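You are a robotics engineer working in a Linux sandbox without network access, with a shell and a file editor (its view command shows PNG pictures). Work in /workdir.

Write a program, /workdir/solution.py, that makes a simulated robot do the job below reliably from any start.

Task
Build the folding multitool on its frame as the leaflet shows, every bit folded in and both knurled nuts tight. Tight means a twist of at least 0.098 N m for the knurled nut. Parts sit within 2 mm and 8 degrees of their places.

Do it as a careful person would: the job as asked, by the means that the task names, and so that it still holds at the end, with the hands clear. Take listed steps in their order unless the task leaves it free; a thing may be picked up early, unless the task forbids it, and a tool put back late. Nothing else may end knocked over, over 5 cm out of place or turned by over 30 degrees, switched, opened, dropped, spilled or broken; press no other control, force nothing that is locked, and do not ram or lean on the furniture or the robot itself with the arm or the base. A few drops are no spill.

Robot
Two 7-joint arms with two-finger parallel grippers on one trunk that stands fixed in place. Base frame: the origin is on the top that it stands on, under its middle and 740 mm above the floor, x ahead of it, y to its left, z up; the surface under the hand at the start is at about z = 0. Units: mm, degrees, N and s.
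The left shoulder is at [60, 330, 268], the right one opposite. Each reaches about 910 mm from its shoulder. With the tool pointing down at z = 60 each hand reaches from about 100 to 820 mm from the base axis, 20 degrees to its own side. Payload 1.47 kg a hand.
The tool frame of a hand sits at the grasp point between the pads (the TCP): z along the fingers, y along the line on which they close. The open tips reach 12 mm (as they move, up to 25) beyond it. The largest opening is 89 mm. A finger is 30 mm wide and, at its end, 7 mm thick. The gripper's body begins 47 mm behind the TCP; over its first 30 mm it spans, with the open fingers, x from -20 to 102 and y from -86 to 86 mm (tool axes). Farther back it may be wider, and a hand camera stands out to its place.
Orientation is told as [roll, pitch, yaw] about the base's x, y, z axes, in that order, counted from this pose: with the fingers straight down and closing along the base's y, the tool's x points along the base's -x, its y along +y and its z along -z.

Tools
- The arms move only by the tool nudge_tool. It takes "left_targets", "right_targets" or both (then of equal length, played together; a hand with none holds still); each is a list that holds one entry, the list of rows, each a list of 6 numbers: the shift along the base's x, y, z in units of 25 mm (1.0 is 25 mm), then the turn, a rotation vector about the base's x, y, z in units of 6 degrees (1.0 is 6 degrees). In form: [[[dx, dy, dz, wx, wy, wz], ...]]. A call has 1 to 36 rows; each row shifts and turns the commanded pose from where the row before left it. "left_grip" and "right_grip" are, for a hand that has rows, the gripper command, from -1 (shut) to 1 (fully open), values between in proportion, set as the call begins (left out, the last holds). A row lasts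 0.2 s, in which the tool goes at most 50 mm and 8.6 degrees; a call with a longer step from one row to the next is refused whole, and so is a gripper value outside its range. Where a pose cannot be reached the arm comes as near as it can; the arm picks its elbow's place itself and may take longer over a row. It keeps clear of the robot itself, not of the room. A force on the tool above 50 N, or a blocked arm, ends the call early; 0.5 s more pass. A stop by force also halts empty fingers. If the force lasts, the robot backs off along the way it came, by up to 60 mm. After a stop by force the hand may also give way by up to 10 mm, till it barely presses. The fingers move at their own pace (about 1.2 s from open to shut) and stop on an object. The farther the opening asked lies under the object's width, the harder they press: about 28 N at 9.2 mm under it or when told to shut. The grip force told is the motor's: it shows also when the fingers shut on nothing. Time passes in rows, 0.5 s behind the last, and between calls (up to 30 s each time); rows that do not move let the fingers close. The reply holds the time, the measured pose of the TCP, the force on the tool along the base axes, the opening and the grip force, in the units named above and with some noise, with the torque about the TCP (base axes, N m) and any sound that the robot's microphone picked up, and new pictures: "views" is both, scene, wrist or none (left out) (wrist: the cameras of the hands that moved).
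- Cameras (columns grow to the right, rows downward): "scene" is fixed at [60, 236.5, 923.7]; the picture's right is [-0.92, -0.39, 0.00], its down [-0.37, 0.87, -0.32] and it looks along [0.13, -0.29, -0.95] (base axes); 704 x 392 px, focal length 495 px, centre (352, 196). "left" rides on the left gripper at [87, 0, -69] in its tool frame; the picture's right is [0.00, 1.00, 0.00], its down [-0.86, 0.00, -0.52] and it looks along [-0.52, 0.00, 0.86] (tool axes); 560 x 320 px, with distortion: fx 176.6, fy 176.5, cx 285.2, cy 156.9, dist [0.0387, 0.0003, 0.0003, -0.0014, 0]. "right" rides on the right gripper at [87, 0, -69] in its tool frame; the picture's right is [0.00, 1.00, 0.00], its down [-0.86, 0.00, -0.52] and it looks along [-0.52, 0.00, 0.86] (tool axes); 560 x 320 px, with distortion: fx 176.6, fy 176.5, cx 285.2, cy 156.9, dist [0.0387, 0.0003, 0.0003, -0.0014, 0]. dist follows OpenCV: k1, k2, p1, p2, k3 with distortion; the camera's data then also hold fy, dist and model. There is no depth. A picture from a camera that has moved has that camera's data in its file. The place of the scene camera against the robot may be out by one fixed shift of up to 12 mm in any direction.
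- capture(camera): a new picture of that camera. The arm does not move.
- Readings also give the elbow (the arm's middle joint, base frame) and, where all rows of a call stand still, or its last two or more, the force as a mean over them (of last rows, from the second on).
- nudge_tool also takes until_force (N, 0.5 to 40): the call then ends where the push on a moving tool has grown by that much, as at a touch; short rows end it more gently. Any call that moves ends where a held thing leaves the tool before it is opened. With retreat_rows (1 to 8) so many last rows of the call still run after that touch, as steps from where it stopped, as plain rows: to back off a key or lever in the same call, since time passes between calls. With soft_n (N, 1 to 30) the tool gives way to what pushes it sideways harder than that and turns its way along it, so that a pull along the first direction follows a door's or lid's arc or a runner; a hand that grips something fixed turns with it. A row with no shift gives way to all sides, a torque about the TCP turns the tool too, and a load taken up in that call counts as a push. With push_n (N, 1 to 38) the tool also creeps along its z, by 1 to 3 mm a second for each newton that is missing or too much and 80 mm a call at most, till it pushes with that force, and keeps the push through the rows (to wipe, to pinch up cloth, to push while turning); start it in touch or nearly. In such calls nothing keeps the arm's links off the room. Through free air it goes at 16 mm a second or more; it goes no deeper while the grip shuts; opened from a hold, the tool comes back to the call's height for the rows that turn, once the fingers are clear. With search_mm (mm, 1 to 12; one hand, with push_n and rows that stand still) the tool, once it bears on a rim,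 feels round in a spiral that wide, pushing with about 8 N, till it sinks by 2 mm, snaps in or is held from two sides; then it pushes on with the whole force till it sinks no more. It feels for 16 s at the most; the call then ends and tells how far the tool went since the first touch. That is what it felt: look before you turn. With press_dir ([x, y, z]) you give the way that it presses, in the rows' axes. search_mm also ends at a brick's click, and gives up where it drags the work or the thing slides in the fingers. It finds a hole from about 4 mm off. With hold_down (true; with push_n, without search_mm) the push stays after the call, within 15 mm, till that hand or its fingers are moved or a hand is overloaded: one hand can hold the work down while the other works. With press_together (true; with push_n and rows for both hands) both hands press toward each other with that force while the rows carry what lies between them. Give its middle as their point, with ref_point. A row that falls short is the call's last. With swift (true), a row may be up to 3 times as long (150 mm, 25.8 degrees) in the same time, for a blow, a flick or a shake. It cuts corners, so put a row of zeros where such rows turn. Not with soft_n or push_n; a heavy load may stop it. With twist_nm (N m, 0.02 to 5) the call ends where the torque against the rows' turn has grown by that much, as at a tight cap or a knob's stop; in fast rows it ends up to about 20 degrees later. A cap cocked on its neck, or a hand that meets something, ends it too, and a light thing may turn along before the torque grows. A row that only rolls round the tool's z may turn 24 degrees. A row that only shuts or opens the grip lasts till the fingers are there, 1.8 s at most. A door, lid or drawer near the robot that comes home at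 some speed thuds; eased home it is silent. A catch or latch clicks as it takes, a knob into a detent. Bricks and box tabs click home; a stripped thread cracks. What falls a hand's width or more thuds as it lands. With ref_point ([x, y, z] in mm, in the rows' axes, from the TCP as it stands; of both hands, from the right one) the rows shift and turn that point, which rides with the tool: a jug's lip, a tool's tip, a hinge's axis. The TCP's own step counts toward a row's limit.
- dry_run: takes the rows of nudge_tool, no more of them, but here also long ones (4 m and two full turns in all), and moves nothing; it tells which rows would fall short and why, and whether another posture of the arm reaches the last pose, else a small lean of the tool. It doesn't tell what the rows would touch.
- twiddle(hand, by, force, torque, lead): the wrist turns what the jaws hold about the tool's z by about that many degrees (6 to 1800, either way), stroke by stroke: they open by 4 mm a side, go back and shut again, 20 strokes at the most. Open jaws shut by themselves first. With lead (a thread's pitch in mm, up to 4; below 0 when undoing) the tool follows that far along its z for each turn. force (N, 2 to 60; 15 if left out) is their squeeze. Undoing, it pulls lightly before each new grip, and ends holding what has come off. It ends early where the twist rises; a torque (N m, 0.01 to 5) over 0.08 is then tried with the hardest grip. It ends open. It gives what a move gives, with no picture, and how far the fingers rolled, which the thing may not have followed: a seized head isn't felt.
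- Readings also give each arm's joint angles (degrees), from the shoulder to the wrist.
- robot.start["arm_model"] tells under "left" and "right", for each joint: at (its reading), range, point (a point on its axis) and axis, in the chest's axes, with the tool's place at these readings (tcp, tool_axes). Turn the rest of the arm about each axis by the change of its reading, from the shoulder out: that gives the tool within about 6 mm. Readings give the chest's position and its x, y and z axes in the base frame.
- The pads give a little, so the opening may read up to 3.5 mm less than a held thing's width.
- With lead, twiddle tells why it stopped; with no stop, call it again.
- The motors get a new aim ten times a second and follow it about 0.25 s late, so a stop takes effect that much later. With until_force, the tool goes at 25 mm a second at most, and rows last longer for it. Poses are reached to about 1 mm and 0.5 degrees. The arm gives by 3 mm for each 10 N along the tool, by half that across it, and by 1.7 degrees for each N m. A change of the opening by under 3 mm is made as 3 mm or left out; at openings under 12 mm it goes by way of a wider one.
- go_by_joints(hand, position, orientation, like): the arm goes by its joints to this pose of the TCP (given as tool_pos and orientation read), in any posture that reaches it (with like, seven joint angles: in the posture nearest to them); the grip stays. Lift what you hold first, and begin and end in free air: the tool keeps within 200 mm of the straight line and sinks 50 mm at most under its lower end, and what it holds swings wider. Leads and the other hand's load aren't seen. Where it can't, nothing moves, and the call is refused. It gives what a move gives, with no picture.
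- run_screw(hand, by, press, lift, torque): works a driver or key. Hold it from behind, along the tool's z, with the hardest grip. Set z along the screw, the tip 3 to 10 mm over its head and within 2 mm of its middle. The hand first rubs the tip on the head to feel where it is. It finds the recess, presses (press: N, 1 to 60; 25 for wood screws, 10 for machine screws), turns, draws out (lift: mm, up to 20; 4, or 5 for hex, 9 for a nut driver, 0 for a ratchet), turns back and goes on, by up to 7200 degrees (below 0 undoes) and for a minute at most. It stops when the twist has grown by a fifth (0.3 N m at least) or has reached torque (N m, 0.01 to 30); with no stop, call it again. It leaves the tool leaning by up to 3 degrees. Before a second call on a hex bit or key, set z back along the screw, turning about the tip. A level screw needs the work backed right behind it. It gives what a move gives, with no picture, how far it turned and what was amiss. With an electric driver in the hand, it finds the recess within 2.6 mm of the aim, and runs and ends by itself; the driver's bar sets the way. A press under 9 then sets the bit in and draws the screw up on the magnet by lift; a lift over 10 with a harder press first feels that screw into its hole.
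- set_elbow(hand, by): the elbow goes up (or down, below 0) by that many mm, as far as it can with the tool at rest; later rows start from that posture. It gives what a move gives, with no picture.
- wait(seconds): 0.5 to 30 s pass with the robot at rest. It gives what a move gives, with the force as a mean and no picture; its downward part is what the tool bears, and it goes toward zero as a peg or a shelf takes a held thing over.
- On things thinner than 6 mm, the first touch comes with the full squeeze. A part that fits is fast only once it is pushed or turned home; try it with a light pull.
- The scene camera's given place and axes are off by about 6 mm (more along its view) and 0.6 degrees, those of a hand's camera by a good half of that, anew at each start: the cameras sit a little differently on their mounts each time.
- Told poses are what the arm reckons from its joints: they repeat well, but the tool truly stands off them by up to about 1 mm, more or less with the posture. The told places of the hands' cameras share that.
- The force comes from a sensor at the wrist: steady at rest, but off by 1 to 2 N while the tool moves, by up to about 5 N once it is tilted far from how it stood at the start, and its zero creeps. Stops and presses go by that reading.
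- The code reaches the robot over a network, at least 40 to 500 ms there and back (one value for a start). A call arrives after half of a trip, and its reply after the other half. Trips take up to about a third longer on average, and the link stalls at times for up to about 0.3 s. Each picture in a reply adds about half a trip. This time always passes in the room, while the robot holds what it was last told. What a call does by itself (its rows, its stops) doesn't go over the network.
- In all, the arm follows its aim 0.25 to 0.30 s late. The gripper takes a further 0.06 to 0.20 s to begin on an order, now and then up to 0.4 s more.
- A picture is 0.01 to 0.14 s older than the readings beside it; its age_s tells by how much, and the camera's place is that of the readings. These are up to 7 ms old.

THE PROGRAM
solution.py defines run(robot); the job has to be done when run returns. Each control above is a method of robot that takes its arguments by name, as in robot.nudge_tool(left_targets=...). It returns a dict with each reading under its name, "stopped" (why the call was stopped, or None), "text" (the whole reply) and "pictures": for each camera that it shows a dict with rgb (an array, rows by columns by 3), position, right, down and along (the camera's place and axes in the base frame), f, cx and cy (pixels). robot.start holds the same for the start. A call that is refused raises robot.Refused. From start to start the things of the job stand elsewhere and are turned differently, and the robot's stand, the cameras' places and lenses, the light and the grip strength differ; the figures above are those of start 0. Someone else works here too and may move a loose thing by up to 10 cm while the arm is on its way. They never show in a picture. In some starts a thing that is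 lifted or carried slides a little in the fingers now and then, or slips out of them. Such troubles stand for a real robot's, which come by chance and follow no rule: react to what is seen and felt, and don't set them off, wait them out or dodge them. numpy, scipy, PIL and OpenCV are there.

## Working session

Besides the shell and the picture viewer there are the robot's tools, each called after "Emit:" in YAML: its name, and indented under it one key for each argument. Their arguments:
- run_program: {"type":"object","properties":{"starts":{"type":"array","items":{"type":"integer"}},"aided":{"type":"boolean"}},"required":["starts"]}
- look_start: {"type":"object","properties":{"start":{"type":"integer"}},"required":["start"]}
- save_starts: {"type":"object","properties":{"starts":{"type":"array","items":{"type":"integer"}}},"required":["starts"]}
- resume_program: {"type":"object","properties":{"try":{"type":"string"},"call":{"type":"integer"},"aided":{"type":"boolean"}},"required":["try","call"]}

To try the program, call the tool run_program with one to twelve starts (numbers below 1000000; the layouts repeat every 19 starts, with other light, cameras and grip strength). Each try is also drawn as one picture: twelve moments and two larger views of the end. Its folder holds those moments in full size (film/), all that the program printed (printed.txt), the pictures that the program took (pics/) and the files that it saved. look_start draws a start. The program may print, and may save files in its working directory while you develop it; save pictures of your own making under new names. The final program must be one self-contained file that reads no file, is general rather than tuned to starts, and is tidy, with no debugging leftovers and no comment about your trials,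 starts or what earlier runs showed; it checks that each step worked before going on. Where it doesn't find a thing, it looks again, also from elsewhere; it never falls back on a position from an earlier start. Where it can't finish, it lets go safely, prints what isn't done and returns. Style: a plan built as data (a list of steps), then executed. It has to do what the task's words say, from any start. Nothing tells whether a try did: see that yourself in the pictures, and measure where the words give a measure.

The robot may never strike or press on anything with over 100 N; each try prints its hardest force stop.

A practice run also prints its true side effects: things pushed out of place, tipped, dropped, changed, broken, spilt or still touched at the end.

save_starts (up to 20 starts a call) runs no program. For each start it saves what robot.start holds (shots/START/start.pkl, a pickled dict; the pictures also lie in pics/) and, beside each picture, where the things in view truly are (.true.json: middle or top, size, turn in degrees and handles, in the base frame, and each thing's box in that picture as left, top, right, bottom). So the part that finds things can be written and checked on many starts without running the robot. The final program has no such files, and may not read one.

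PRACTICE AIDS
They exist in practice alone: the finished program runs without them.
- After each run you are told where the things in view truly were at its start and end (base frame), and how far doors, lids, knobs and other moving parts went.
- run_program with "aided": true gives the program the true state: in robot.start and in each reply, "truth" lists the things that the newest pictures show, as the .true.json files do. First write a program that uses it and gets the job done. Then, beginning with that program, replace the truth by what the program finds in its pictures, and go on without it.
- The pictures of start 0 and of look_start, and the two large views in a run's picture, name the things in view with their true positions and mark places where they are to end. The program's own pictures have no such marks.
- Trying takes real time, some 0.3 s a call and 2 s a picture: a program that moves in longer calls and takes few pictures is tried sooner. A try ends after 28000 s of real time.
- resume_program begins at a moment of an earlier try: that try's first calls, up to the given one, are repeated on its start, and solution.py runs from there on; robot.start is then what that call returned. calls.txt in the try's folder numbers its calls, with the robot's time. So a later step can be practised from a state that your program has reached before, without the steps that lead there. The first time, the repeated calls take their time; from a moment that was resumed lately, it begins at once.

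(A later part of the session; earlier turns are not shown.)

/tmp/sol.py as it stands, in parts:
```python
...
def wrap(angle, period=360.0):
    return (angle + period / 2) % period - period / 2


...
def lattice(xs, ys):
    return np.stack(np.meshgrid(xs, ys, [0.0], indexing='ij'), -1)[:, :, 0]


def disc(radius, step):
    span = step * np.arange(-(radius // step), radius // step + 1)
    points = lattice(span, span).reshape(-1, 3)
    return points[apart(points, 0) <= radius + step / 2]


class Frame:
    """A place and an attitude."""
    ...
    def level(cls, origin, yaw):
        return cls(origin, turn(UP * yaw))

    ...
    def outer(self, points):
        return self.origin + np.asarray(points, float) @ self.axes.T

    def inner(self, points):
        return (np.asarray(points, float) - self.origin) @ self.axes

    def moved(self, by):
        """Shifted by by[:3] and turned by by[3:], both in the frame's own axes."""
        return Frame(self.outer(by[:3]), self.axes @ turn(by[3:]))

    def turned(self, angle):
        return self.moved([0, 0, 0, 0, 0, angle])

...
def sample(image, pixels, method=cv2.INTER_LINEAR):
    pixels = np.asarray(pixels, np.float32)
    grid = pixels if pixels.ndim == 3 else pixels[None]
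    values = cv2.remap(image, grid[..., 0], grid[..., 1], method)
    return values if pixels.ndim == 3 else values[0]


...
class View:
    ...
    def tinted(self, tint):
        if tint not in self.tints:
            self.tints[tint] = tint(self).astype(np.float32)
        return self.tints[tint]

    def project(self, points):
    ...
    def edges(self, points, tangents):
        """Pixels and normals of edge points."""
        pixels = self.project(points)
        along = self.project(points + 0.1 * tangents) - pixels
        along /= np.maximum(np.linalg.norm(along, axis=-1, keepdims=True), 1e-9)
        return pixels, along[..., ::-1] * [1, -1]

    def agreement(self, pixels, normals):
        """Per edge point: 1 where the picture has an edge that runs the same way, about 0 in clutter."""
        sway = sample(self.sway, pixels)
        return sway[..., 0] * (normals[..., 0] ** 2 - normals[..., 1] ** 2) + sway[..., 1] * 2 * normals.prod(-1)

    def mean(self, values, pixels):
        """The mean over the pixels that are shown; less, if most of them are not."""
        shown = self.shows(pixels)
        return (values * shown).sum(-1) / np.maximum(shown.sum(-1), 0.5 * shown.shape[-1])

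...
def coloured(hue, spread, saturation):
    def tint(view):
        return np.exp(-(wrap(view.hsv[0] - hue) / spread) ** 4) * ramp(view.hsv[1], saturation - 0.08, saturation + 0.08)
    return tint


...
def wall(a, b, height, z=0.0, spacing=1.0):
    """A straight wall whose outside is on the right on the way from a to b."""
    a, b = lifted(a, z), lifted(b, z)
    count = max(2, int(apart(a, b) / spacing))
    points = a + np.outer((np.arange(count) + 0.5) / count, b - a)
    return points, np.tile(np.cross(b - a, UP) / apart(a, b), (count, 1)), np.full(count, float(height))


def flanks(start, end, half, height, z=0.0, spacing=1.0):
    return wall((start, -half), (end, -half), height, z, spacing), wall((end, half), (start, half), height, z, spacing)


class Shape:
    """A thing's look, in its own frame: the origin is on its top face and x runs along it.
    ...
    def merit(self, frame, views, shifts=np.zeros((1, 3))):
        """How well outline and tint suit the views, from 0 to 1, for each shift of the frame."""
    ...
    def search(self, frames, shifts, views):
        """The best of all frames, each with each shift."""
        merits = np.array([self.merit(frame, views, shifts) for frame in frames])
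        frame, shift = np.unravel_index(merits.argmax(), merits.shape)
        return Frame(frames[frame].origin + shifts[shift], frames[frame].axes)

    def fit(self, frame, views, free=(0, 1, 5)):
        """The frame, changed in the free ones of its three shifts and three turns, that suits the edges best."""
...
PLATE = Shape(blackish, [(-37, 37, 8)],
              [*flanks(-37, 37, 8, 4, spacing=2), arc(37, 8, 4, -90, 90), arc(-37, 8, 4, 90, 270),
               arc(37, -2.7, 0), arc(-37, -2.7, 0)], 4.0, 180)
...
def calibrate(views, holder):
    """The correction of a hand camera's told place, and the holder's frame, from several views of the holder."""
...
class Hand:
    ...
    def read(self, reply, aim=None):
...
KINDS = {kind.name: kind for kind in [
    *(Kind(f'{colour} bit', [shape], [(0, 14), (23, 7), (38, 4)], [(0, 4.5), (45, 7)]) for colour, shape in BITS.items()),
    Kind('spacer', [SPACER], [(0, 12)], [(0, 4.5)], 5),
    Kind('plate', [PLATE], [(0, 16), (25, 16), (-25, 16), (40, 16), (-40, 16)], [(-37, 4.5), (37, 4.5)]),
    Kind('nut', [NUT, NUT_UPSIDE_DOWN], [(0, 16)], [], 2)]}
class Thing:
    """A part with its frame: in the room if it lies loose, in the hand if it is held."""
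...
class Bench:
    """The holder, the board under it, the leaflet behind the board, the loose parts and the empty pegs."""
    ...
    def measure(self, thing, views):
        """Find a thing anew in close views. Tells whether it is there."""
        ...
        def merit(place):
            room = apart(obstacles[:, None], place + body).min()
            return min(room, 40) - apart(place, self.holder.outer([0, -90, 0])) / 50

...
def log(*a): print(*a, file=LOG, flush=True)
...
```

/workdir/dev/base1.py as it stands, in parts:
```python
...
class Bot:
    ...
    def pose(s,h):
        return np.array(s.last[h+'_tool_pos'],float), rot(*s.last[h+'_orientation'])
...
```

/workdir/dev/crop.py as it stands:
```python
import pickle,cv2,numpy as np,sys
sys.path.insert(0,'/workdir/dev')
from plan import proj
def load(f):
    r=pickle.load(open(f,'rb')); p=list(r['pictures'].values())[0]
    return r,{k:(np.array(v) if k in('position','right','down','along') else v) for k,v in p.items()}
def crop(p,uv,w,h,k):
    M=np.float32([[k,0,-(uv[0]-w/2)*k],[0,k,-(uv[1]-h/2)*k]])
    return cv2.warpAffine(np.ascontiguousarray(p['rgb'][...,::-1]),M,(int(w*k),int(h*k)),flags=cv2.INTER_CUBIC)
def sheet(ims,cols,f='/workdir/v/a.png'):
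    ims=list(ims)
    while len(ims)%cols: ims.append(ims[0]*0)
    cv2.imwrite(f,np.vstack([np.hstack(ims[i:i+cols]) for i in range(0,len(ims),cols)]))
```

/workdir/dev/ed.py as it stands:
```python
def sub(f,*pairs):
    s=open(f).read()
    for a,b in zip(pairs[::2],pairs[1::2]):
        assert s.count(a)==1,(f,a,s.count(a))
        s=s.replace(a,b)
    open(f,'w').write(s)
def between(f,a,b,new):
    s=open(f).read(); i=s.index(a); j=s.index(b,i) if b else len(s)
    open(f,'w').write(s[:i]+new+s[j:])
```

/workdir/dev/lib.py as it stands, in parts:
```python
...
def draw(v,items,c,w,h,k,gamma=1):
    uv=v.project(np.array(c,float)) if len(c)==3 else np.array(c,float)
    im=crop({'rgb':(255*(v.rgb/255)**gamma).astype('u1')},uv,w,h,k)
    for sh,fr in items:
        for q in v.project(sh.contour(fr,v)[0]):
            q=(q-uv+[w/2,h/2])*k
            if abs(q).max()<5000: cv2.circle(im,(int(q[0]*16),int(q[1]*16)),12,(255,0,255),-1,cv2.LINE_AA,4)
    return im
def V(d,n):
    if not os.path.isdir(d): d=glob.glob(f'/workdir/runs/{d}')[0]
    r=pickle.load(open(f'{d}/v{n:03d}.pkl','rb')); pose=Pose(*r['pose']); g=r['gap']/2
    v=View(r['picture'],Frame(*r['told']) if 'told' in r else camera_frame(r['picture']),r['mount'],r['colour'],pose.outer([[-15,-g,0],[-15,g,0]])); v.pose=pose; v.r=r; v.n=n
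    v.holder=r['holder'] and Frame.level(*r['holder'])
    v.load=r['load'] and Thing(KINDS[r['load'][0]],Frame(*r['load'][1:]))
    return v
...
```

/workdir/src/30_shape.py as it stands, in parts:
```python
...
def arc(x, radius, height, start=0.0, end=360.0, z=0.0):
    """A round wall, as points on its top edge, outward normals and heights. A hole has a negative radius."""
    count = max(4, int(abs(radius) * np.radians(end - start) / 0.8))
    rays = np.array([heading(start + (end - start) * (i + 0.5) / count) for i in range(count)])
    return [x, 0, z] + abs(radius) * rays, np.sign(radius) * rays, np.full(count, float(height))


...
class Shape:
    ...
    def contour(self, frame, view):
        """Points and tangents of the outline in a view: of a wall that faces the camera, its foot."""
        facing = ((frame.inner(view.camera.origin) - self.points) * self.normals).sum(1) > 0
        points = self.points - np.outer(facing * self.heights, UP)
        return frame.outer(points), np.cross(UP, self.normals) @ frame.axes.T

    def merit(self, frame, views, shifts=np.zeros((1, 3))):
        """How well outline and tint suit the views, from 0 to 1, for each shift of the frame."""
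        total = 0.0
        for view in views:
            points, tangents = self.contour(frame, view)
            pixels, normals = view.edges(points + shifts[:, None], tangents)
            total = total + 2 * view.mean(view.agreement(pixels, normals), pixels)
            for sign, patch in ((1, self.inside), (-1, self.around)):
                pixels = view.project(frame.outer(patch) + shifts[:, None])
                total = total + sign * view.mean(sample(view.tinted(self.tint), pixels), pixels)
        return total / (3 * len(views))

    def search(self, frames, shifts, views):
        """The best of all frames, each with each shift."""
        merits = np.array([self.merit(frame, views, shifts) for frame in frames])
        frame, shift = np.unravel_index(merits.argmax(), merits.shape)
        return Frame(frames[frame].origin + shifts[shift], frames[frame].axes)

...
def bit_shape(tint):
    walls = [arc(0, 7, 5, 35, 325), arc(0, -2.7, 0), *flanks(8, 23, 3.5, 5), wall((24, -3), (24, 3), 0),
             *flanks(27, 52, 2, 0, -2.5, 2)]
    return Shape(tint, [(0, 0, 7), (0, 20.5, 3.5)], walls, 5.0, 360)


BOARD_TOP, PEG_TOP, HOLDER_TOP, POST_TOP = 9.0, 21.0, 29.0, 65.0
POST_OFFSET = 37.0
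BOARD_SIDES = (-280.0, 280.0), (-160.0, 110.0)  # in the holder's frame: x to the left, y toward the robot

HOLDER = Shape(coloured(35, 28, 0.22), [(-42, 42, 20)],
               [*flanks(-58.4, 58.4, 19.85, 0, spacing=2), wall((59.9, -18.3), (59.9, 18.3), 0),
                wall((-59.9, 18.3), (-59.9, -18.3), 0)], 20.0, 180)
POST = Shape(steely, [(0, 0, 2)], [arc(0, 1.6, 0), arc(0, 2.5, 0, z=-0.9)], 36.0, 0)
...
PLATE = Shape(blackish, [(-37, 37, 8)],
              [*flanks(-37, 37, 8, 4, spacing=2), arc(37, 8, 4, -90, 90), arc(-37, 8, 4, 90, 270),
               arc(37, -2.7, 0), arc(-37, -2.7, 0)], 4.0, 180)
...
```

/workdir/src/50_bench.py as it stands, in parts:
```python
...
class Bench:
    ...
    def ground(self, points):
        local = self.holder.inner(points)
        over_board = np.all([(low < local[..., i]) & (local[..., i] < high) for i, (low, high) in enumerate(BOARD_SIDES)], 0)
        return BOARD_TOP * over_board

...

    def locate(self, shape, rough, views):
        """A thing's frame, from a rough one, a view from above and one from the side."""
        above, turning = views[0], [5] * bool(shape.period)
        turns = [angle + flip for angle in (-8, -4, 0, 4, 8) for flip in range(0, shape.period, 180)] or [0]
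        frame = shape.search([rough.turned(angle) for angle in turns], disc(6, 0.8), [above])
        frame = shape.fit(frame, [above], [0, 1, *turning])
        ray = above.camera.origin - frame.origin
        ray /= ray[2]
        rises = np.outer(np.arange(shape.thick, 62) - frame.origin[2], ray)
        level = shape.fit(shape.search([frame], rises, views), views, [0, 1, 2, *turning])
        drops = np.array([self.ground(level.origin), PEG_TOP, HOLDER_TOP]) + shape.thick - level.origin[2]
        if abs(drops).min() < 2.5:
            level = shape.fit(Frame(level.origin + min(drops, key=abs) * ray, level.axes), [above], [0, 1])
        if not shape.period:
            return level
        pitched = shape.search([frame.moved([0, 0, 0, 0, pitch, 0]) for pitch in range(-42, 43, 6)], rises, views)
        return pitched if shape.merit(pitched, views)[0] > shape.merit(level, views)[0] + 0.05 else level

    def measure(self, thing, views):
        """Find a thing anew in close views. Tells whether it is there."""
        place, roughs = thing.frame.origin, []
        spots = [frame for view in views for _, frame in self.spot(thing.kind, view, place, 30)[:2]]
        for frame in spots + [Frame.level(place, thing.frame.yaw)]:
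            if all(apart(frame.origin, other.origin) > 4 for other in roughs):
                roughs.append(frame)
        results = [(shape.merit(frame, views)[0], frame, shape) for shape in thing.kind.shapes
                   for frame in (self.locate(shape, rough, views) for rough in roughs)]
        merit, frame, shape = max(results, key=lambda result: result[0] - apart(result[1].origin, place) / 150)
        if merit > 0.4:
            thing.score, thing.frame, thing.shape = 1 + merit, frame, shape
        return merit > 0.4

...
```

```bash
cd /workdir; grep RAW runs/020_start2/log.txt | cut -c4-
```

```text
 [0, 0, -0.5] 1 {} 15.7 [280.3, -0.3, 134.7] [0.0, -0.1, -90.1]
 [0, 0, -0.5] 1 {} 16.6 [280.3, -0.3, 134.8] [0.0, 0.0, -90.1]
 [0, 0, -0.5] 1 {} 17.4 [280.2, -0.2, 133.8] [0.0, -0.1, -90.1]
 [0, 0, -0.5] 1 {} 18.3 [280.2, -0.2, 133.9] [0.0, 0.0, -90.1]
 [0, 0, -0.5] 1 {} 19.2 [280.4, -0.4, 132.7] [0.0, -0.1, -90.1]
 [0, 0, -0.5] 1 {} 20.1 [280.4, -0.4, 132.8] [0.0, 0.0, -90.1]
 [0, 0, -0.5] 1 {} 21.0 [280.1, -0.3, 131.6] [0.0, -0.1, -90.1]
 [0, 0, -0.5] 1 {} 21.9 [280.1, -0.3, 131.7] [0.0, 0.0, -90.1]
 [0, 0, -0.5] 1 {} 22.7 [280.3, -0.3, 130.7] [0.0, 0.0, -90.1]
 [0, 0, -0.5] 1 {} 23.6 [280.3, -0.3, 130.8] [0.0, 0.0, -90.1]
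 [0, 0, -0.65] 1 {'until_force': 5} 24.5 [280.3, -0.3, 129.7] [0.0, -0.1, -90.1]
 [0, 0, -0.65] 1 {'until_force': 5} 25.4 [280.3, -0.3, 129.8] [0.0, 0.0, -90.1]
 [0, 0, -0.65] 1 {'until_force': 5} 26.2 [280.2, -0.4, 128.7] [0.0, -0.1, -90.1]
 [0, 0, -0.65] 1 {'until_force': 5} 27.1 [280.3, -0.1, 127.6] [0.0, -0.1, -90.1]
 [0, 0, -0.65] 1 {'until_force': 5} 28.0 [280.3, -0.1, 127.7] [0.0, 0.0, -90.1]
 [0, 0, -0.65] 1 {'until_force': 5} 28.8 [280.1, -0.3, 126.6] [0.0, -0.1, -90.1]
 [0.3, 0, 0] 1 {} 29.7 [280.1, -0.2, 126.7] [0.0, 0.0, -90.1]
 [0.3, 0, 0] 1 {} 30.5 [281.5, -0.9, 126.7] [0.0, 0.0, -90.1]
 [0.3, 0, 0] 1 {} 31.4 [281.4, -0.8, 126.7] [0.0, 0.0, -90.1]
 [0.3, 0, 0] 1 {} 32.3 [281.4, -0.8, 126.7] [0.0, 0.0, -90.1]
 [0.3, 0, 0] 1 {} 33.1 [281.4, -0.8, 126.7] [0.0, 0.0, -90.1]
 [0.3, 0, 0] 1 {} 34.0 [282.5, -0.3, 126.7] [0.0, 0.0, -90.1]
 [0, 0, -0.25] 2 {} 35.1 [282.4, -0.3, 126.6] [0.0, 0.0, -90.1]
 [0, 0, -0.25] 2 {} 36.2 [282.4, -0.6, 125.5] [0.0, -0.1, -90.1]
 [0, 0, -0.25] 2 {} 37.3 [282.4, -0.6, 125.6] [0.0, 0.0, -90.1]
 [0, 0, -0.25] 2 {} 38.4 [282.2, -0.3, 124.4] [0.0, -0.1, -90.1]
 [0, 0, -0.25] 2 {} 39.4 [282.2, -0.3, 124.5] [0.0, 0.0, -90.1]
 [0, 0, -0.25] 2 {} 40.5 [282.2, -0.3, 124.5] [0.0, 0.0, -90.1]
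 [0, 0, -0.5] 4 {} 42.0 [282.5, -0.7, 122.3] [0.0, -0.1, -90.1]
 [0, 0, -0.5] 4 {} 43.4 [282.4, -0.5, 120.2] [0.0, -0.1, -90.1]
 [0, 0, -0.5] 4 {} 44.9 [282.1, -0.6, 118.1] [0.0, -0.1, -90.1]
 [0, 0, -0.5] 4 {} 46.4 [282.3, -0.7, 115.9] [0.0, -0.1, -90.1]
 [0, 0, -0.5] 4 {} 47.8 [282.3, -0.7, 113.8] [0.0, -0.1, -90.1]
 [0, 0, -0.5] 4 {} 49.3 [282.4, -0.8, 111.6] [0.0, 0.0, -90.1]
 [0, 0, -0.2] 10 {} 52.0 [282.4, -0.6, 110.8] [0.0, 0.0, -90.1]
 [0, 0, -0.2] 10 {} 54.6 [282.3, -0.8, 108.8] [0.0, 0.0, -90.1]
 [0, 0, -0.2] 10 {} 57.3 [282.4, -0.8, 106.6] [0.0, 0.0, -90.1]
 [0, 0, -0.2] 10 {} 60.0 [282.2, -1.0, 104.3] [0.0, 0.0, -90.1]
 [0, 0, -0.2] 10 {} 62.6 [282.2, -0.7, 102.3] [0.0, 0.0, -90.1]
 [0, 0, -0.2] 10 {} 65.3 [282.3, -0.8, 100.3] [0.0, 0.0, -90.1]
 [0, 0, -1.0] 1 {} 66.2 [282.1, -0.8, 99.1] [0.0, 0.0, -90.1]
 [0, 0, -1.0] 1 {} 67.0 [282.1, -0.8, 98.2] [0.0, 0.0, -90.1]
 [0, 0, -1.0] 1 {} 67.9 [282.1, -0.9, 96.8] [0.0, -0.1, -90.1]
 [0, 0, -1.0] 1 {} 68.8 [282.0, -1.1, 96.0] [0.0, -0.1, -90.1]
 [0, 0, -1.0] 1 {} 69.6 [282.1, -1.0, 94.7] [0.0, -0.1, -90.1]
 [0, 0, -1.0] 1 {} 70.5 [282.1, -1.1, 93.6] [0.0, -0.1, -90.1]
 [0, 0, 0] 1 {} 71.4 [282.1, -1.0, 93.7] [0.0, 0.0, -90.1]
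 [0, 0, 0] 1 {} 72.2 [282.1, -1.0, 93.6] [0.0, 0.0, -90.1]
 [0, 0, 0] 1 {} 73.1 [282.1, -1.0, 93.6] [0.0, 0.0, -90.1]
 [0, 0, 0] 1 {} 74.0 [282.1, -1.0, 93.6] [0.0, 0.0, -90.1]
```

```bash
cd /workdir; grep -E "view|CAL" runs/019_start2/log.txt | head -30 | tr '\n' ' '; echo; grep -E "view|CAL" runs/019_start7/log.txt | head -30 | tr '\n' ' '; cat > dev/t_a.py <<'E'
from lib import *
import lib, re
def holder_shape(z,L=59.9,W=19.85):
    return Shape(coloured(35, 28, 0.22), [(-42, 42, 20)],[*flanks(-58.4, 58.4, W, 0, z, spacing=2), wall((L, -18.3), (L, 18.3), 0,z),wall((-L, 18.3), (-L, -18.3), 0,z)], 20.0, 180)
for run in ('019_start2','019_start7'):
    txt=open(f'/workdir/runs/{run}/log.txt').read().split('\n')
    cal={};last=[];meas=[]
    for l in txt:
        m=re.match(r'  view (\d+)',l)
        if m: last.append(int(m[1]))
        if l.startswith('CAL'): cal[l.split()[1]]=last[-8:]
        if l.startswith('MEAS'): meas.append((l,last[-2:]))
    for z in (0,-1.2):
        lib.HOLDER=holder_shape(z); mounts={}
        for h,ns in cal.items():
            vs=[V(run,n) for n in ns]; mounts[h],H=calibrate(vs,vs[0].holder); print(run,z,h,mounts[h],H.origin)
        for l,ns in meas:
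            name=re.match(r'MEAS (.*?) \d ',l)[1]; sh=KINDS[name].shape
            p=np.array(re.search(r'\[(.*?)\]',l)[1].split(),float); 
            vs=[V(run,n) for n in (ns[0],ns[1]+1,ns[1]+2,ns[1]+3)]
            for v in vs: v.camera=v.told.moved(mounts[v.r['hand']])
            f=sh.fit(Frame.level(p,-90),vs[:1],(0,1,5) if sh.period else (0,1))
            out=[]
            for v in vs[1:]:
                s=sh.fit(sh.search([f],lattice(np.arange(-2,3.1,.5),[0]).reshape(-1,3)@v.pose.axes.T,[v]),[v],(0,1)); out.append((v.pose.inner(s.origin)-v.pose.inner(f.origin))[:2])
            print('   ',name,f.origin,*out)
E
python3 dev/t_a.py
```

```text
  view 1   view 2   view 3   view 4   view 5   view 6   view 7   view 8   view 9 CAL right [ 1.6  -3.42 -8.37  0.36  0.15 -0.24] [310.3   45.16  29.  ] y90.0 t0.0   view 10   view 11   view 12   view 13   view 14   view 15   view 16   view 17   view 18   view 19   view 20   view 21 CAL left [-0.76  0.48 -2.22 -0.13  0.32 -0.09] [310.15  44.95  29.  ] y90.0 t0.0   view 22   view 23   view 24   view 25   view 26   view 27   view 28 
  view 1   view 2   view 3   view 4   view 5   view 6   view 7   view 8   view 9 CAL right [ 1.8   6.03  6.89  0.33 -0.24 -0.13] [260.03 -55.29  29.  ] y90.1 t0.0   view 10   view 11   view 12   view 13   view 14   view 15   view 16   view 17   view 18   view 19   view 20   view 21   view 22 CAL left [-1.64 -1.63  3.04  0.26  0.24  0.25] [260.08 -55.    29.  ] y90.0 t0.0   view 23   view 24   view 25   view 26   view 27   view 28 019_start2 0 right [ 1.6  -3.42 -8.37  0.36  0.15 -0.24] [310.3   45.16  29.  ]
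019_start2 0 left [-0.76  0.48 -2.22 -0.13  0.32 -0.09] [310.15  44.95  29.  ]
    spacer [293.39 -64.77  26.  ] [-0.06 -0.24] [ 0.92 -0.25] [ 0.96 -0.45]
    spacer [245.5  -64.71  26.  ] [ 0.67 -0.21] [ 1.2  -0.33] [ 1.77 -0.27]
    blue bit [355.24 289.59  26.  ] [0.76 0.37] [1.27 0.12] [1.57 0.38]
    orange bit [300.28 289.69  26.  ] [0.98 0.38] [1.47 0.43] [1.28 0.67]
    spacer [ 293.37 -109.86   26.  ] [ 0.79 -0.14] [ 1.06 -0.01] [ 1.1  -0.18]
    nut [205.63 -30.87  19.5 ] [ 0.39 -0.44] [ 1.24 -0.51] [ 1.62 -0.62]
019_start2 -1.2 right [ 1.61 -4.04 -7.33  0.36  0.14 -0.24] [310.3   45.16  29.  ]
019_start2 -1.2 left [-0.76 -0.14 -1.19 -0.12  0.32 -0.09] [310.15  44.94  29.  ]
    spacer [293.41 -64.73  26.  ] [-0.8  -0.22] [-0.1  -0.26] [-0.22 -0.42]
    spacer [245.5  -64.66  26.  ] [-0.05 -0.21] [ 0.2 -0.3] [ 0.61 -0.26]
    blue bit [355.57 289.41  26.  ] [0.19 0.69] [0.36 0.47] [0.47 0.79]
    orange bit [300.34 289.51  26.  ] [0.44 0.42] [0.48 0.44] [0.21 0.71]
    spacer [ 293.39 -109.81   26.  ] [ 0.06 -0.13] [ 0.04 -0.02] [-0.06 -0.18]
    nut [205.64 -30.84  19.5 ] [-0.3  -0.43] [ 0.19 -0.46] [ 0.45 -0.55]
019_start7 0 right [ 1.8   6.03  6.89  0.33 -0.24 -0.13] [260.03 -55.29  29.  ]
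019_start7 0 left [-1.64 -1.63  3.04  0.26  0.24  0.25] [260.08 -55.    29.  ]
    spacer [ 242.9  -165.14   26.  ] [0.54 0.46] [1.62 0.55] [1.6  0.65]
    spacer [ 194.78 -165.01   26.  ] [0.32 0.44] [1.44 0.9 ] [1.67 0.67]
    blue bit [304.04 189.76  26.  ] [ 0.39 -0.96] [ 1.31 -1.12] [ 1.69 -0.89]
    orange bit [250.03 190.22  26.  ] [0.09 0.29] [0.55 0.06] [1.49 0.31]
    spacer [ 242.66 -209.74   26.  ] [0.73 0.64] [1.78 0.88] [2.01 0.7 ]
    nut [217.56  -0.37  19.5 ] [0.67 0.47] [2.41 0.66] [3.04 0.7 ]
019_start7 -1.2 right [ 1.8   5.43  7.91  0.33 -0.24 -0.13] [260.03 -55.29  29.  ]
019_start7 -1.2 left [-1.65 -2.25  4.07  0.26  0.24  0.26] [260.08 -55.    29.  ]
    spacer [ 242.9  -165.33   26.  ] [-0.35  0.45] [0.46 0.55] [0.29 0.71]
    spacer [ 194.94 -165.14   26.  ] [-0.5   0.28] [0.37 0.75] [0.43 0.54]
    blue bit [304.06 189.57  26.  ] [-0.21 -1.  ] [ 0.4  -1.08] [ 0.59 -0.85]
    orange bit [250.08 190.07  26.  ] [-0.51  0.3 ] [-0.37  0.08] [0.3  0.33]
    spacer [ 242.67 -209.83   26.  ] [-0.05  0.62] [0.72 0.87] [0.79 0.7 ]
    nut [217.63  -0.39  19.5 ] [-0.06  0.46] [1.32 0.67] [1.84 0.71]
```

```bash
cd /workdir; cat > dev/t_a.py <<'E'
from lib import *
ims=[]
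for run,n,name,p in (('019_start7',41,'blue bit',(305,189.8,26)),('019_start7',49,'orange bit',(250,189.8,26)),('019_start2',40,'blue bit',(355,289.7,26)),('019_start2',48,'orange bit',(300,289.7,26))):
    v=V(run,n); sh=KINDS[name].shape; f=sh.fit(Frame.level(p,-90),[v],(0,1,5)); print(f.origin,f.yaw)
    ims.append(draw(v,[],f.outer([15,0,0]),36,70,8)); ims.append(draw(v,[(sh,f)],f.outer([15,0,0]),36,70,8))
a=np.hstack(ims[:4]); 
ims2=[]
for run,n,name in (('019_start2',30,'spacer'),('019_start2',31,'spacer'),('019_start7',31,'spacer'),('019_start7',32,'spacer')):
    v=V(run,n); ims2.append(draw(v,[],v.pose.outer([0,0,5]),36,40,8,0.7))
cv2.imwrite('/workdir/v/a.png',np.vstack([a,np.hstack(ims2)]))
E
python3 dev/t_a.py
```

```text
[305.06 189.75  26.  ] -90.13954227752055
[250.03 190.22  26.  ] -87.69602067555046
[355.24 289.59  26.  ] -90.13744076439683
[300.3  289.69  26.  ] -91.75629130904417
```

View /workdir/v/a.png

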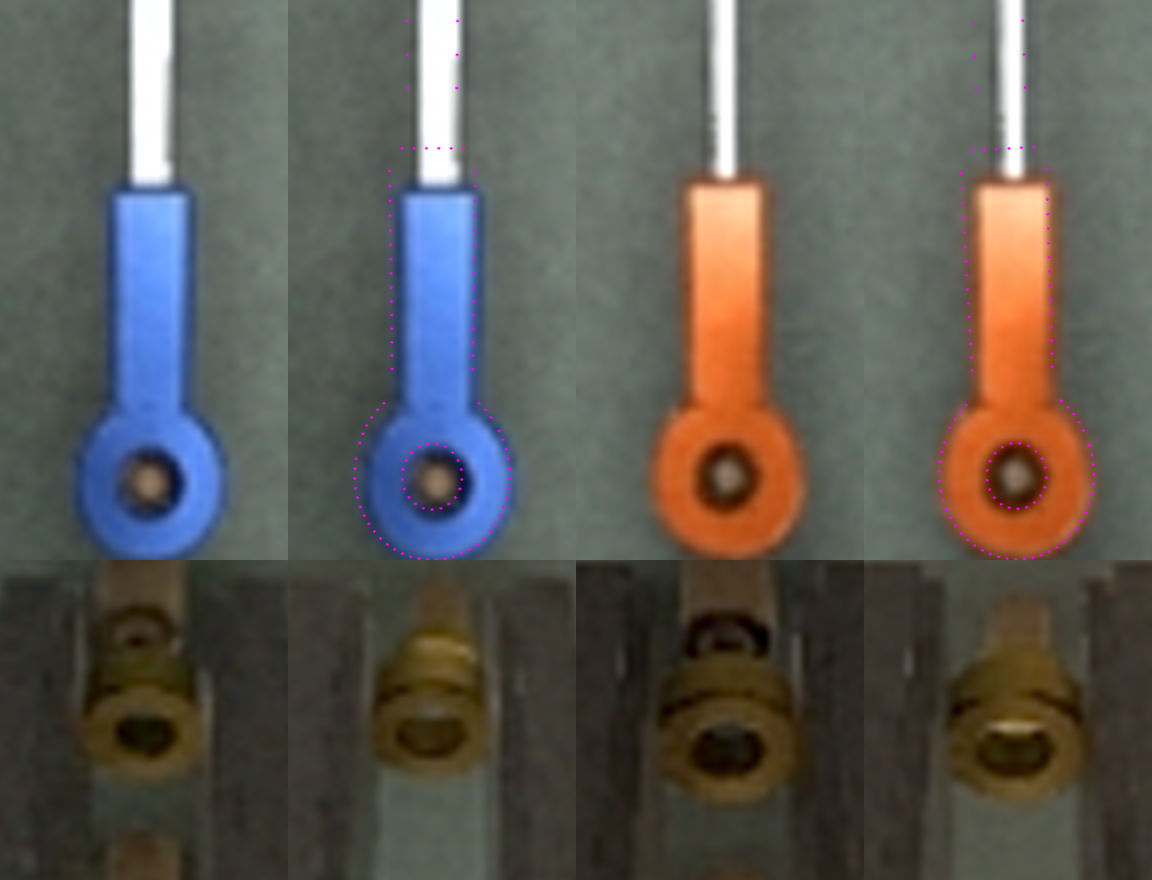

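```bash
cd /workdir; python3 - <<'E'
import json,glob,collections
S=collections.defaultdict(collections.Counter)
for f in glob.glob('shots/*/**/*scene*.true.json',recursive=True):
    d=json.load(open(f))
    for t in (d if isinstance(d,list) else [x for v in d.values() if isinstance(v,list) for x in v]):
        if isinstance(t,dict): S[t['name']][tuple(t['size'])]+=1
for k,v in S.items(): print(k,dict(v))
E
cat > dev/t_a.py <<'E'
from lib import *
import re
# plan views (orthophotos) of bits at z=26, averaged, in the bit's own frame
ims=[]
for run in ('018_start3','018_start2','018_start13','019_start7'):
    seen=set()
    for l in open(f'/workdir/runs/{run}/log.txt'):
        m=re.match(r'MEAS (\w+ bit|plate|spacer|nut) 0 True \S+ \[(.*?)\] y(\S+) t(\S+) \[(\d+), (\d+)',l)
        if not m or m[1] in seen or len(ims)>=14 or 'bit' not in m[1]: continue
        p=np.array(m[2].split(),float)
        if float(m[4])>1 or p[2]<20: continue
        seen.add(m[1]); v=V(run,int(m[5])); f=Frame.level(p,float(m[3]))
        g=f.outer(lattice(np.arange(-10,66,.125),np.arange(-10,10,.125)))
        im=np.ascontiguousarray(sample(v.rgb,v.project(g),cv2.INTER_CUBIC).clip(0,255)[...,::-1].astype('u1'))
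        for x in (-7,7,20,25,50,55,60): im[int((x+10)*8),:20]=255
        for y in (-7,-3.5,3.5,7): im[:14,int((y+10)*8)]=255
        ims.append(im)
sheet(ims,7)
E
python3 dev/t_a.py
```

```text
blue hex bit {(67.0, 14.0, 5.0): 19}
green star bit {(67.0, 14.0, 5.0): 19}
red hex bit {(67.0, 14.0, 5.0): 19}
purple cross bit {(67.0, 14.0, 5.0): 19}
brass spacer {(12.0, 12.0, 5.0): 81}
orange hex bit {(67.0, 14.0, 5.0): 19}
black side plate {(90.0, 16.0, 4.0): 19}
knurled nut {(16.0, 16.0, 10.0): 38}
multitool leaflet {(420.0, 193.0, 265.0): 19}
multitool frame {(90.0, 16.0, 40.0): 19}
multitool job board {(560.0, 270.0, 29.0): 19}
```

View /workdir/v/a.png

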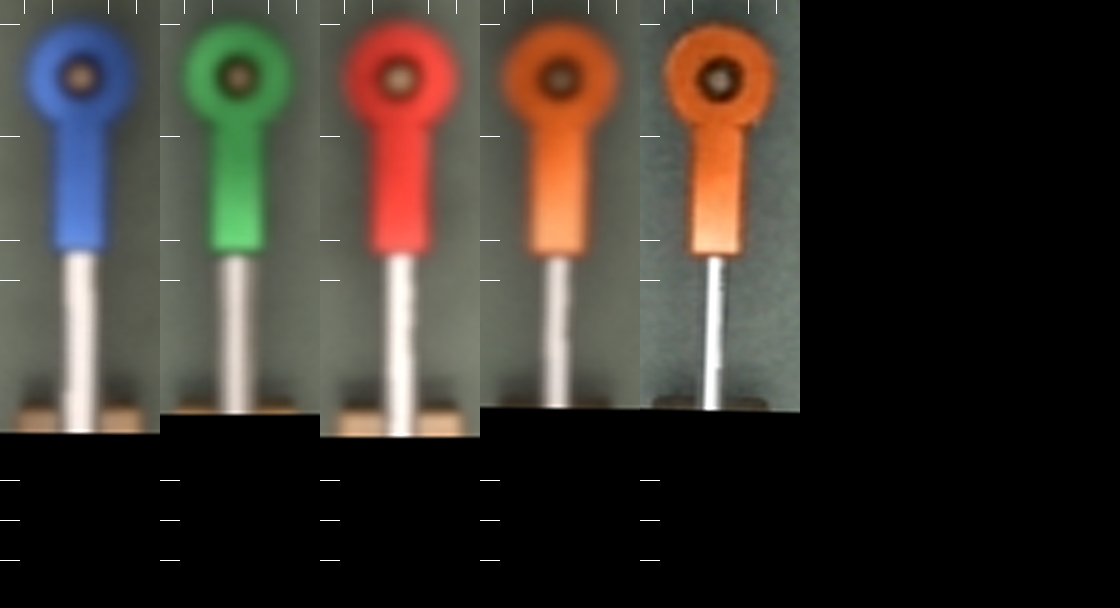

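```bash
cd /workdir; python3 - <<'E'
import sys; sys.path.insert(0,'dev')
from ed import *
sub('src/30_shape.py',
"""    walls = [arc(0, 7, 5, 35, 325), arc(0, -2.7, 0), *flanks(8, 23, 3.5, 5), wall((24, -3), (24, 3), 0),
             *flanks(27, 52, 2, 0, -2.5, 2)]
    return Shape(tint, [(0, 0, 7), (0, 20.5, 3.5)], walls, 5.0, 360)""",
"""    walls = [arc(0, 6.9, 5, 35, 325), arc(0, -2.7, 0), *flanks(8, 21, 3.3, 5), wall((22, -3), (22, 3), 0),
             *flanks(25, 59, 1.7, 0, -2.5, 2)]
    return Shape(tint, [(0, 0, 7), (0, 19, 3.3)], walls, 5.0, 360)""",
"""               [*flanks(-58.4, 58.4, 19.85, 0, spacing=2), wall((59.9, -18.3), (59.9, 18.3), 0),
                wall((-59.9, 18.3), (-59.9, -18.3), 0)], 20.0, 180)""",
"""               [*flanks(-58.4, 58.4, 19.85, 0, -BEVEL, 2), wall((59.9, -18.3), (59.9, 18.3), 0, -BEVEL),
                wall((-59.9, 18.3), (-59.9, -18.3), 0, -BEVEL)], 20.0, 180)""",
"POST_OFFSET = 37.0\n","POST_OFFSET = 37.0\nBEVEL = 1.4  # the holder's outline shows this far under its top\n")
E
cat > dev/t_meas.py <<'E'
from lib import *
import re
def mounts(run):
    f=f'/tmp/mounts_{run}.pkl'
    if os.path.exists(f): return pickle.load(open(f,'rb'))
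    last=[];M={}
    for l in open(f'/workdir/runs/{run}/log.txt'):
        m=re.match(r'  view (\d+)',l)
        if m: last.append(int(m[1]))
        if l.startswith('CAL'):
            vs=[V(run,n) for n in last[-8:]]; M[l.split()[1]]=calibrate(vs,vs[0].holder)[0]
    pickle.dump(M,open(f,'wb')); return M
def W(run,n):
    v=V(run,n); v.camera=v.told.moved(mounts(run)[v.r['hand']]); return v
if __name__=='__main__':
  for run in sys.argv[1:]:
    for l in open(f'/workdir/runs/{run}/log.txt'):
        m=re.match(r'MEAS (\w+ bit|plate|spacer|nut) \d True \S+ \[(.*?)\] y(\S+) t(\S+) \[(\d+), (\d+)\] TRUE (\[.*?\]) y(\S+)',l)
        if not m or 'bit' not in m[1] and m[1]!='plate': continue
        vs=[W(run,int(m[i])) for i in (5,6)]; b=Bench(); b.holder=vs[0].holder
        p=np.array(m[2].split(),float); t=Thing(KINDS[m[1]],Frame.level(p+[1,1,-2],float(m[3])+3))
        b.measure(t,vs); mid=t.frame.outer([26.5 if 'bit' in m[1] else 0,0,-2.5])
        print(run[4:],m[1],'%.2f'%t.score,t.frame.origin,'err',mid-eval(m[7]),'yaw %.1f tilt %.0f'%(wrap(t.frame.yaw-float(m[8]),180),t.frame.tilt))
E
python3 dev/t_meas.py 018_start3 018_start7 018_start2 018_start13 019_start7 019_start2 | cut -c1-120
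```

```text
start3 blue bit 1.86 [305.06 289.32  26.  ] err [ 0.12 -0.18 -0.5 ] yaw 0.1 tilt 0
start3 green bit 1.80 [249.98 189.23  26.  ] err [-0.09 -0.27 -0.5 ] yaw -0.2 tilt 0
start3 red bit 1.86 [195.09 289.68  26.  ] err [ 0.01  0.18 -0.5 ] yaw -0.2 tilt 0
start3 purple bit 1.87 [359.82 189.07  26.  ] err [-0.33 -0.43 -0.5 ] yaw -0.3 tilt 0
start3 purple bit 1.87 [349.55  63.43  14.  ] err [-0.47 -1.07 -0.5 ] yaw -0.1 tilt 0
start3 orange bit 1.88 [249.85 289.67  26.  ] err [-0.14  0.17 -0.5 ] yaw 0.0 tilt 0
start3 orange bit 1.75 [350.12  66.5   14.  ] err [-0.2 -0.  -0.5] yaw 0.3 tilt 0
start3 plate 1.50 [ 354.85 -115.8    22.24] err [-0.15 -0.8  -3.26] yaw 0.2 tilt 0
start3 plate 1.54 [350.08  44.02  10.07] err [ 0.08 -0.98 -3.43] yaw 0.0 tilt 0
start7 blue bit 1.84 [305.24 189.56  26.  ] err [ 0.06 -0.94 -0.5 ] yaw -0.4 tilt 0
start7 blue bit 1.83 [350.43 -32.15  14.  ] err [ 0.21 -0.65 -0.5 ] yaw -0.5 tilt 0
start7 blue bit 1.82 [350.23 -33.26  14.  ] err [ 0.21 -0.76 -0.5 ] yaw -0.0 tilt 0
start7 blue bit 1.85 [349.49 -33.55  14.  ] err [-0.05 -1.05 -0.5 ] yaw -0.2 tilt 0
start7 blue bit 1.85 [349.98 -32.66  14.  ] err [ 0.68 -0.15 -0.5 ] yaw 0.3 tilt 0
start7 blue bit 1.83 [350.32 -33.64  14.  ] err [ 0.25 -1.13 -0.5 ] yaw -0.2 tilt 0
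start7 blue bit 1.84 [350.21 -35.48  14.  ] err [ 0.27 -0.98 -0.5 ] yaw 0.1 tilt 0
start7 blue bit 1.82 [350.27 -33.05  14.  ] err [ 1.1  -0.55 -0.5 ] yaw -0.4 tilt 0
start7 blue bit 1.85 [349.89 -32.92  14.  ] err [ 0.52 -0.41 -0.5 ] yaw 0.3 tilt 0
start2 blue bit 1.83 [355.1  289.45  26.  ] err [ 0.1  -0.05 -0.5 ] yaw 0.0 tilt 0
start2 blue bit 1.85 [400.64  63.67  14.  ] err [ 0.44  0.17 -0.5 ] yaw -0.4 tilt 0
start2 blue bit 1.84 [400.64  66.15  14.  ] err [ 0.48 -0.35 -0.5 ] yaw -0.3 tilt 0
start2 blue bit 1.85 [401.14  63.96  14.  ] err [ 0.52 -0.54 -0.5 ] yaw -0.4 tilt 0
start2 blue bit 1.84 [401.03  66.65  14.  ] err [ 0.86 -0.85 -0.5 ] yaw -0.4 tilt 0
start2 blue bit 1.85 [400.07  66.98  14.  ] err [ 0.53 -0.52 -0.5 ] yaw -0.0 tilt 0
start2 blue bit 1.84 [400.49  64.05  14.  ] err [ 0.05 -0.45 -0.5 ] yaw 0.2 tilt 0
start2 blue bit 1.84 [399.88  67.89  14.  ] err [-0.16 -0.61 -0.5 ] yaw -0.1 tilt 0
start2 blue bit 1.84 [400.93  67.62  14.  ] err [-0.23 -0.88 -0.5 ] yaw -0.3 tilt 0
start2 blue bit 1.85 [400.56  64.06  14.  ] err [ 0.72 -0.44 -0.5 ] yaw 0.3 tilt 0
start2 blue bit 1.85 [400.2   66.94  14.  ] err [ 0.34 -0.56 -0.5 ] yaw 0.3 tilt 0
start2 blue bit 1.84 [401.09  64.3   14.  ] err [-0.13 -0.2  -0.5 ] yaw -0.5 tilt 0
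start2 blue bit 1.84 [400.49  66.81  14.  ] err [ 0.36 -0.69 -0.5 ] yaw -0.3 tilt 0
start13 blue bit 1.86 [354.84 339.75  26.  ] err [-0.08 -0.75 -0.5 ] yaw 0.2 tilt 0
start13 blue bit 1.87 [400.53 114.68  14.  ] err [ 0.39  0.18 -0.5 ] yaw 0.7 tilt 0
start13 blue bit 1.87 [399.5  117.96  14.  ] err [ 0.19  0.46 -0.5 ] yaw 0.3 tilt 0
start7 blue bit 1.83 [304.5  189.63  26.  ] err [-0.57 -0.87 -0.5 ] yaw -0.2 tilt 0
start7 orange bit 1.83 [250.17 190.14  26.  ] err [ 0.68  0.65 -0.5 ] yaw 1.1 tilt 0
start2 blue bit 1.84 [355.15 289.48  26.  ] err [ 0.26 -0.02 -0.5 ] yaw 0.2 tilt 0
start2 orange bit 1.85 [300.25 289.6   26.  ] err [-0.02  0.1  -0.5 ] yaw -0.6 tilt 0
```

```bash
cd /workdir; grep "MEAS plate" runs/018_start3/log.txt; cat > dev/t_a.py <<'E'
from t_meas import *
ims=[]
for n,p in ((67,(355,-115,25)),(68,(355,-115,25)),(75,(350,45,13)),(76,(350,45,13))):
    v=W('018_start3',n); f=Frame.level(p,-90); print(PLATE.merit(f,[v]))
    ims.append(draw(v,[],f.origin,36,150,5,.7)); ims.append(draw(v,[(PLATE,f)],f.origin,36,150,5,.7))
sheet(ims,8)
E
python3 dev/t_a.py
```

```text
MEAS plate 0 True 1.46 [ 354.76 -115.68   25.  ] y90.2 t0.0 [67, 68] TRUE [355.0, -115.0, 23.0] y-90.0 t0
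MEAS plate 0 True 1.52 [350.23  44.54  13.  ] y90.0 t0.0 [75, 76] TRUE [350.0, 45.0, 11.0] y-90.0 t0
[0.42]
[0.47]
[0.37]
[0.68]
```

View /workdir/v/a.png

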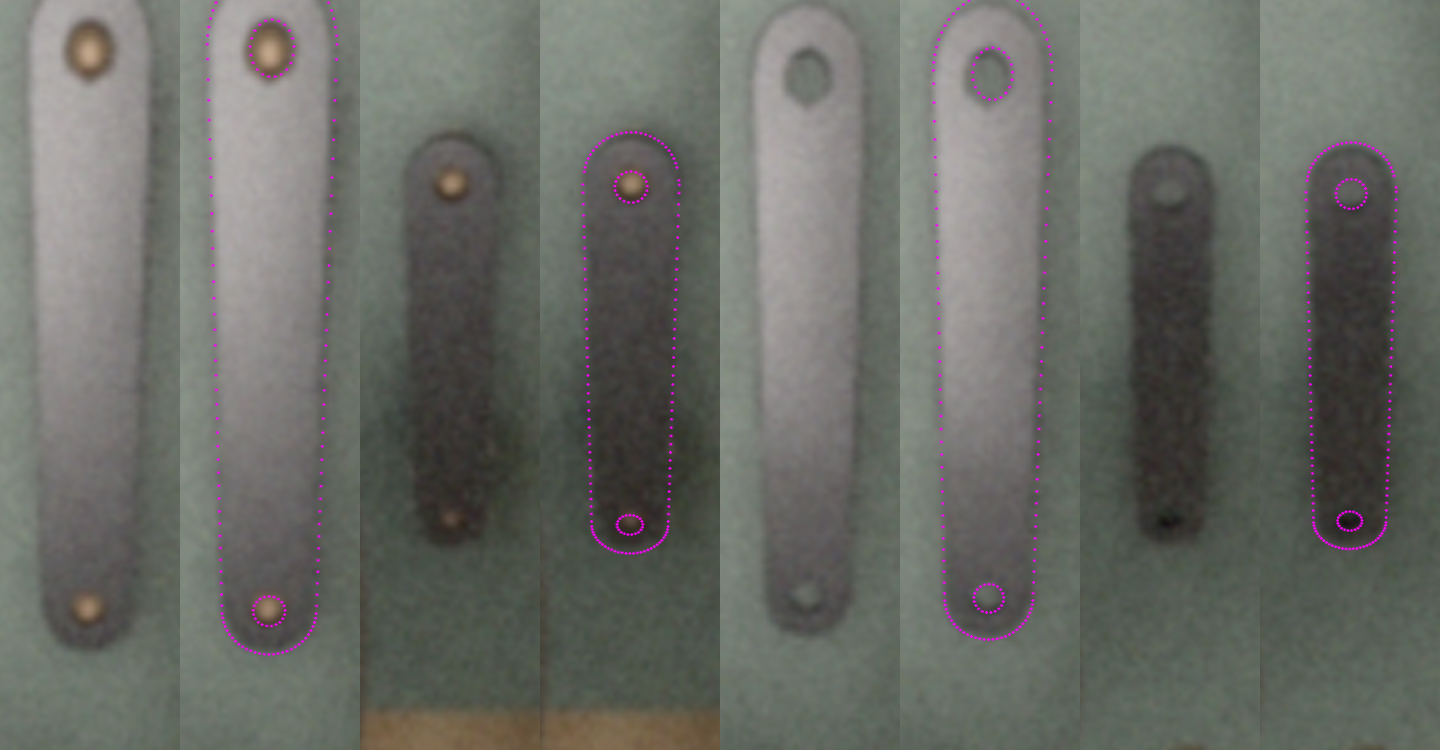

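```bash
cd /workdir; python3 - <<'E'
import sys; sys.path.insert(0,'dev')
from ed import *
between('src/30_shape.py',"    def merit(self","    def search(self",'''    def merit(self, frame, views, shifts=np.zeros((1, 3))):
        """How well outline and tint suit the views, from 0 to 1, for each shift. Glare may hide the tint in a view."""
        outlines, tints = [], []
        for view in views:
            points, tangents = self.contour(frame, view)
            pixels, normals = view.edges(points + shifts[:, None], tangents)
            outlines.append(view.mean(view.agreement(pixels, normals), pixels))
            patches = (view.project(frame.outer(patch) + shifts[:, None]) for patch in (self.inside, self.around))
            inside, around = (view.mean(sample(view.tinted(self.tint), pixels), pixels) for pixels in patches)
            tints.append(inside - around)
        return (2 * np.mean(outlines, 0) + np.max(tints, 0)) / 3

''')
sub('src/30_shape.py',"""[*flanks(-37, 37, 8, 4, spacing=2), arc(37, 8, 4, -90, 90), arc(-37, 8, 4, 90, 270),""","""[*flanks(-37, 37, 7.6, 3, spacing=2), arc(37, 7.6, 3, -90, 90), arc(-37, 7.6, 3, 90, 270),""")
between('src/50_bench.py',"    def locate(self","    def measure(self",'''    def locate(self, shape, rough, views):
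        """A thing's frame, from a rough one, a view from above and one from the side.

        Most likely it lies level on something known; else it lies level at another height, or leans.
        """
        above, turning = views[0], [5] * bool(shape.period)
        turns = [angle + flip for angle in (-8, -4, 0, 4, 8) for flip in range(0, shape.period, 180)] or [0]
        frame = shape.search([rough.turned(angle) for angle in turns], disc(6, 0.8), [above])
        frame = shape.fit(frame, [above], [0, 1, *turning])
        ray = above.camera.origin - frame.origin
        ray /= ray[2]
        supports = np.array([self.ground(frame.origin), PEG_TOP, HOLDER_TOP])
        resting = shape.search([frame], np.outer(supports + shape.thick - frame.origin[2], ray), views)
        rises = np.outer(np.arange(shape.thick, 66) - frame.origin[2], ray)
        choices = [(shape.fit(resting, views, [0, 1, *turning]), 0.0),
                   (shape.fit(shape.search([frame], rises, views), views, [0, 1, 2, *turning]), 0.08)]
        if shape.period:
            choices.append((shape.search([frame.moved([0, 0, 0, 0, pitch, 0]) for pitch in range(-42, 43, 6)], rises, views), 0.1))
        best = max(choices, key=lambda choice: shape.merit(choice[0], views)[0] - choice[1])[0]
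        return shape.fit(best, [above], [0, 1]) if best.tilt < 1 else best

''')
E
python3 dev/t_meas.py 018_start3 019_start7 019_start2 | cut -c1-120
```

```text
start3 blue bit 1.86 [305.06 289.32  26.  ] err [ 0.12 -0.18 -0.5 ] yaw 0.1 tilt 0
start3 green bit 1.80 [249.97 189.23  26.  ] err [-0.08 -0.27 -0.5 ] yaw -0.1 tilt 0
start3 red bit 1.87 [195.09 289.68  26.  ] err [ 0.02  0.18 -0.5 ] yaw -0.1 tilt 0
start3 purple bit 1.87 [359.83 189.07  26.  ] err [-0.33 -0.42 -0.5 ] yaw -0.3 tilt 0
start3 purple bit 1.87 [349.55  63.43  14.  ] err [-0.46 -1.07 -0.5 ] yaw -0.0 tilt 0
start3 orange bit 1.90 [249.84 289.67  26.  ] err [-0.13  0.17 -0.5 ] yaw 0.1 tilt 0
start3 orange bit 1.90 [350.12  66.5   14.  ] err [-0.2 -0.  -0.5] yaw 0.3 tilt 0
start3 plate 1.55 [ 354.76 -115.53   25.  ] err [-0.24 -0.53 -0.5 ] yaw 0.4 tilt 0
start3 plate 1.68 [349.75  45.04  13.  ] err [-0.25  0.04 -0.5 ] yaw -0.0 tilt 0
start7 blue bit 1.84 [304.49 189.63  26.  ] err [-0.56 -0.87 -0.5 ] yaw -0.1 tilt 0
start7 orange bit 1.86 [250.16 190.14  26.  ] err [ 0.69  0.64 -0.5 ] yaw 1.1 tilt 0
start2 blue bit 1.84 [355.15 289.48  26.  ] err [ 0.26 -0.02 -0.5 ] yaw 0.2 tilt 0
start2 orange bit 1.89 [300.25 289.6   26.  ] err [-0.02  0.1  -0.5 ] yaw -0.6 tilt 0
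```

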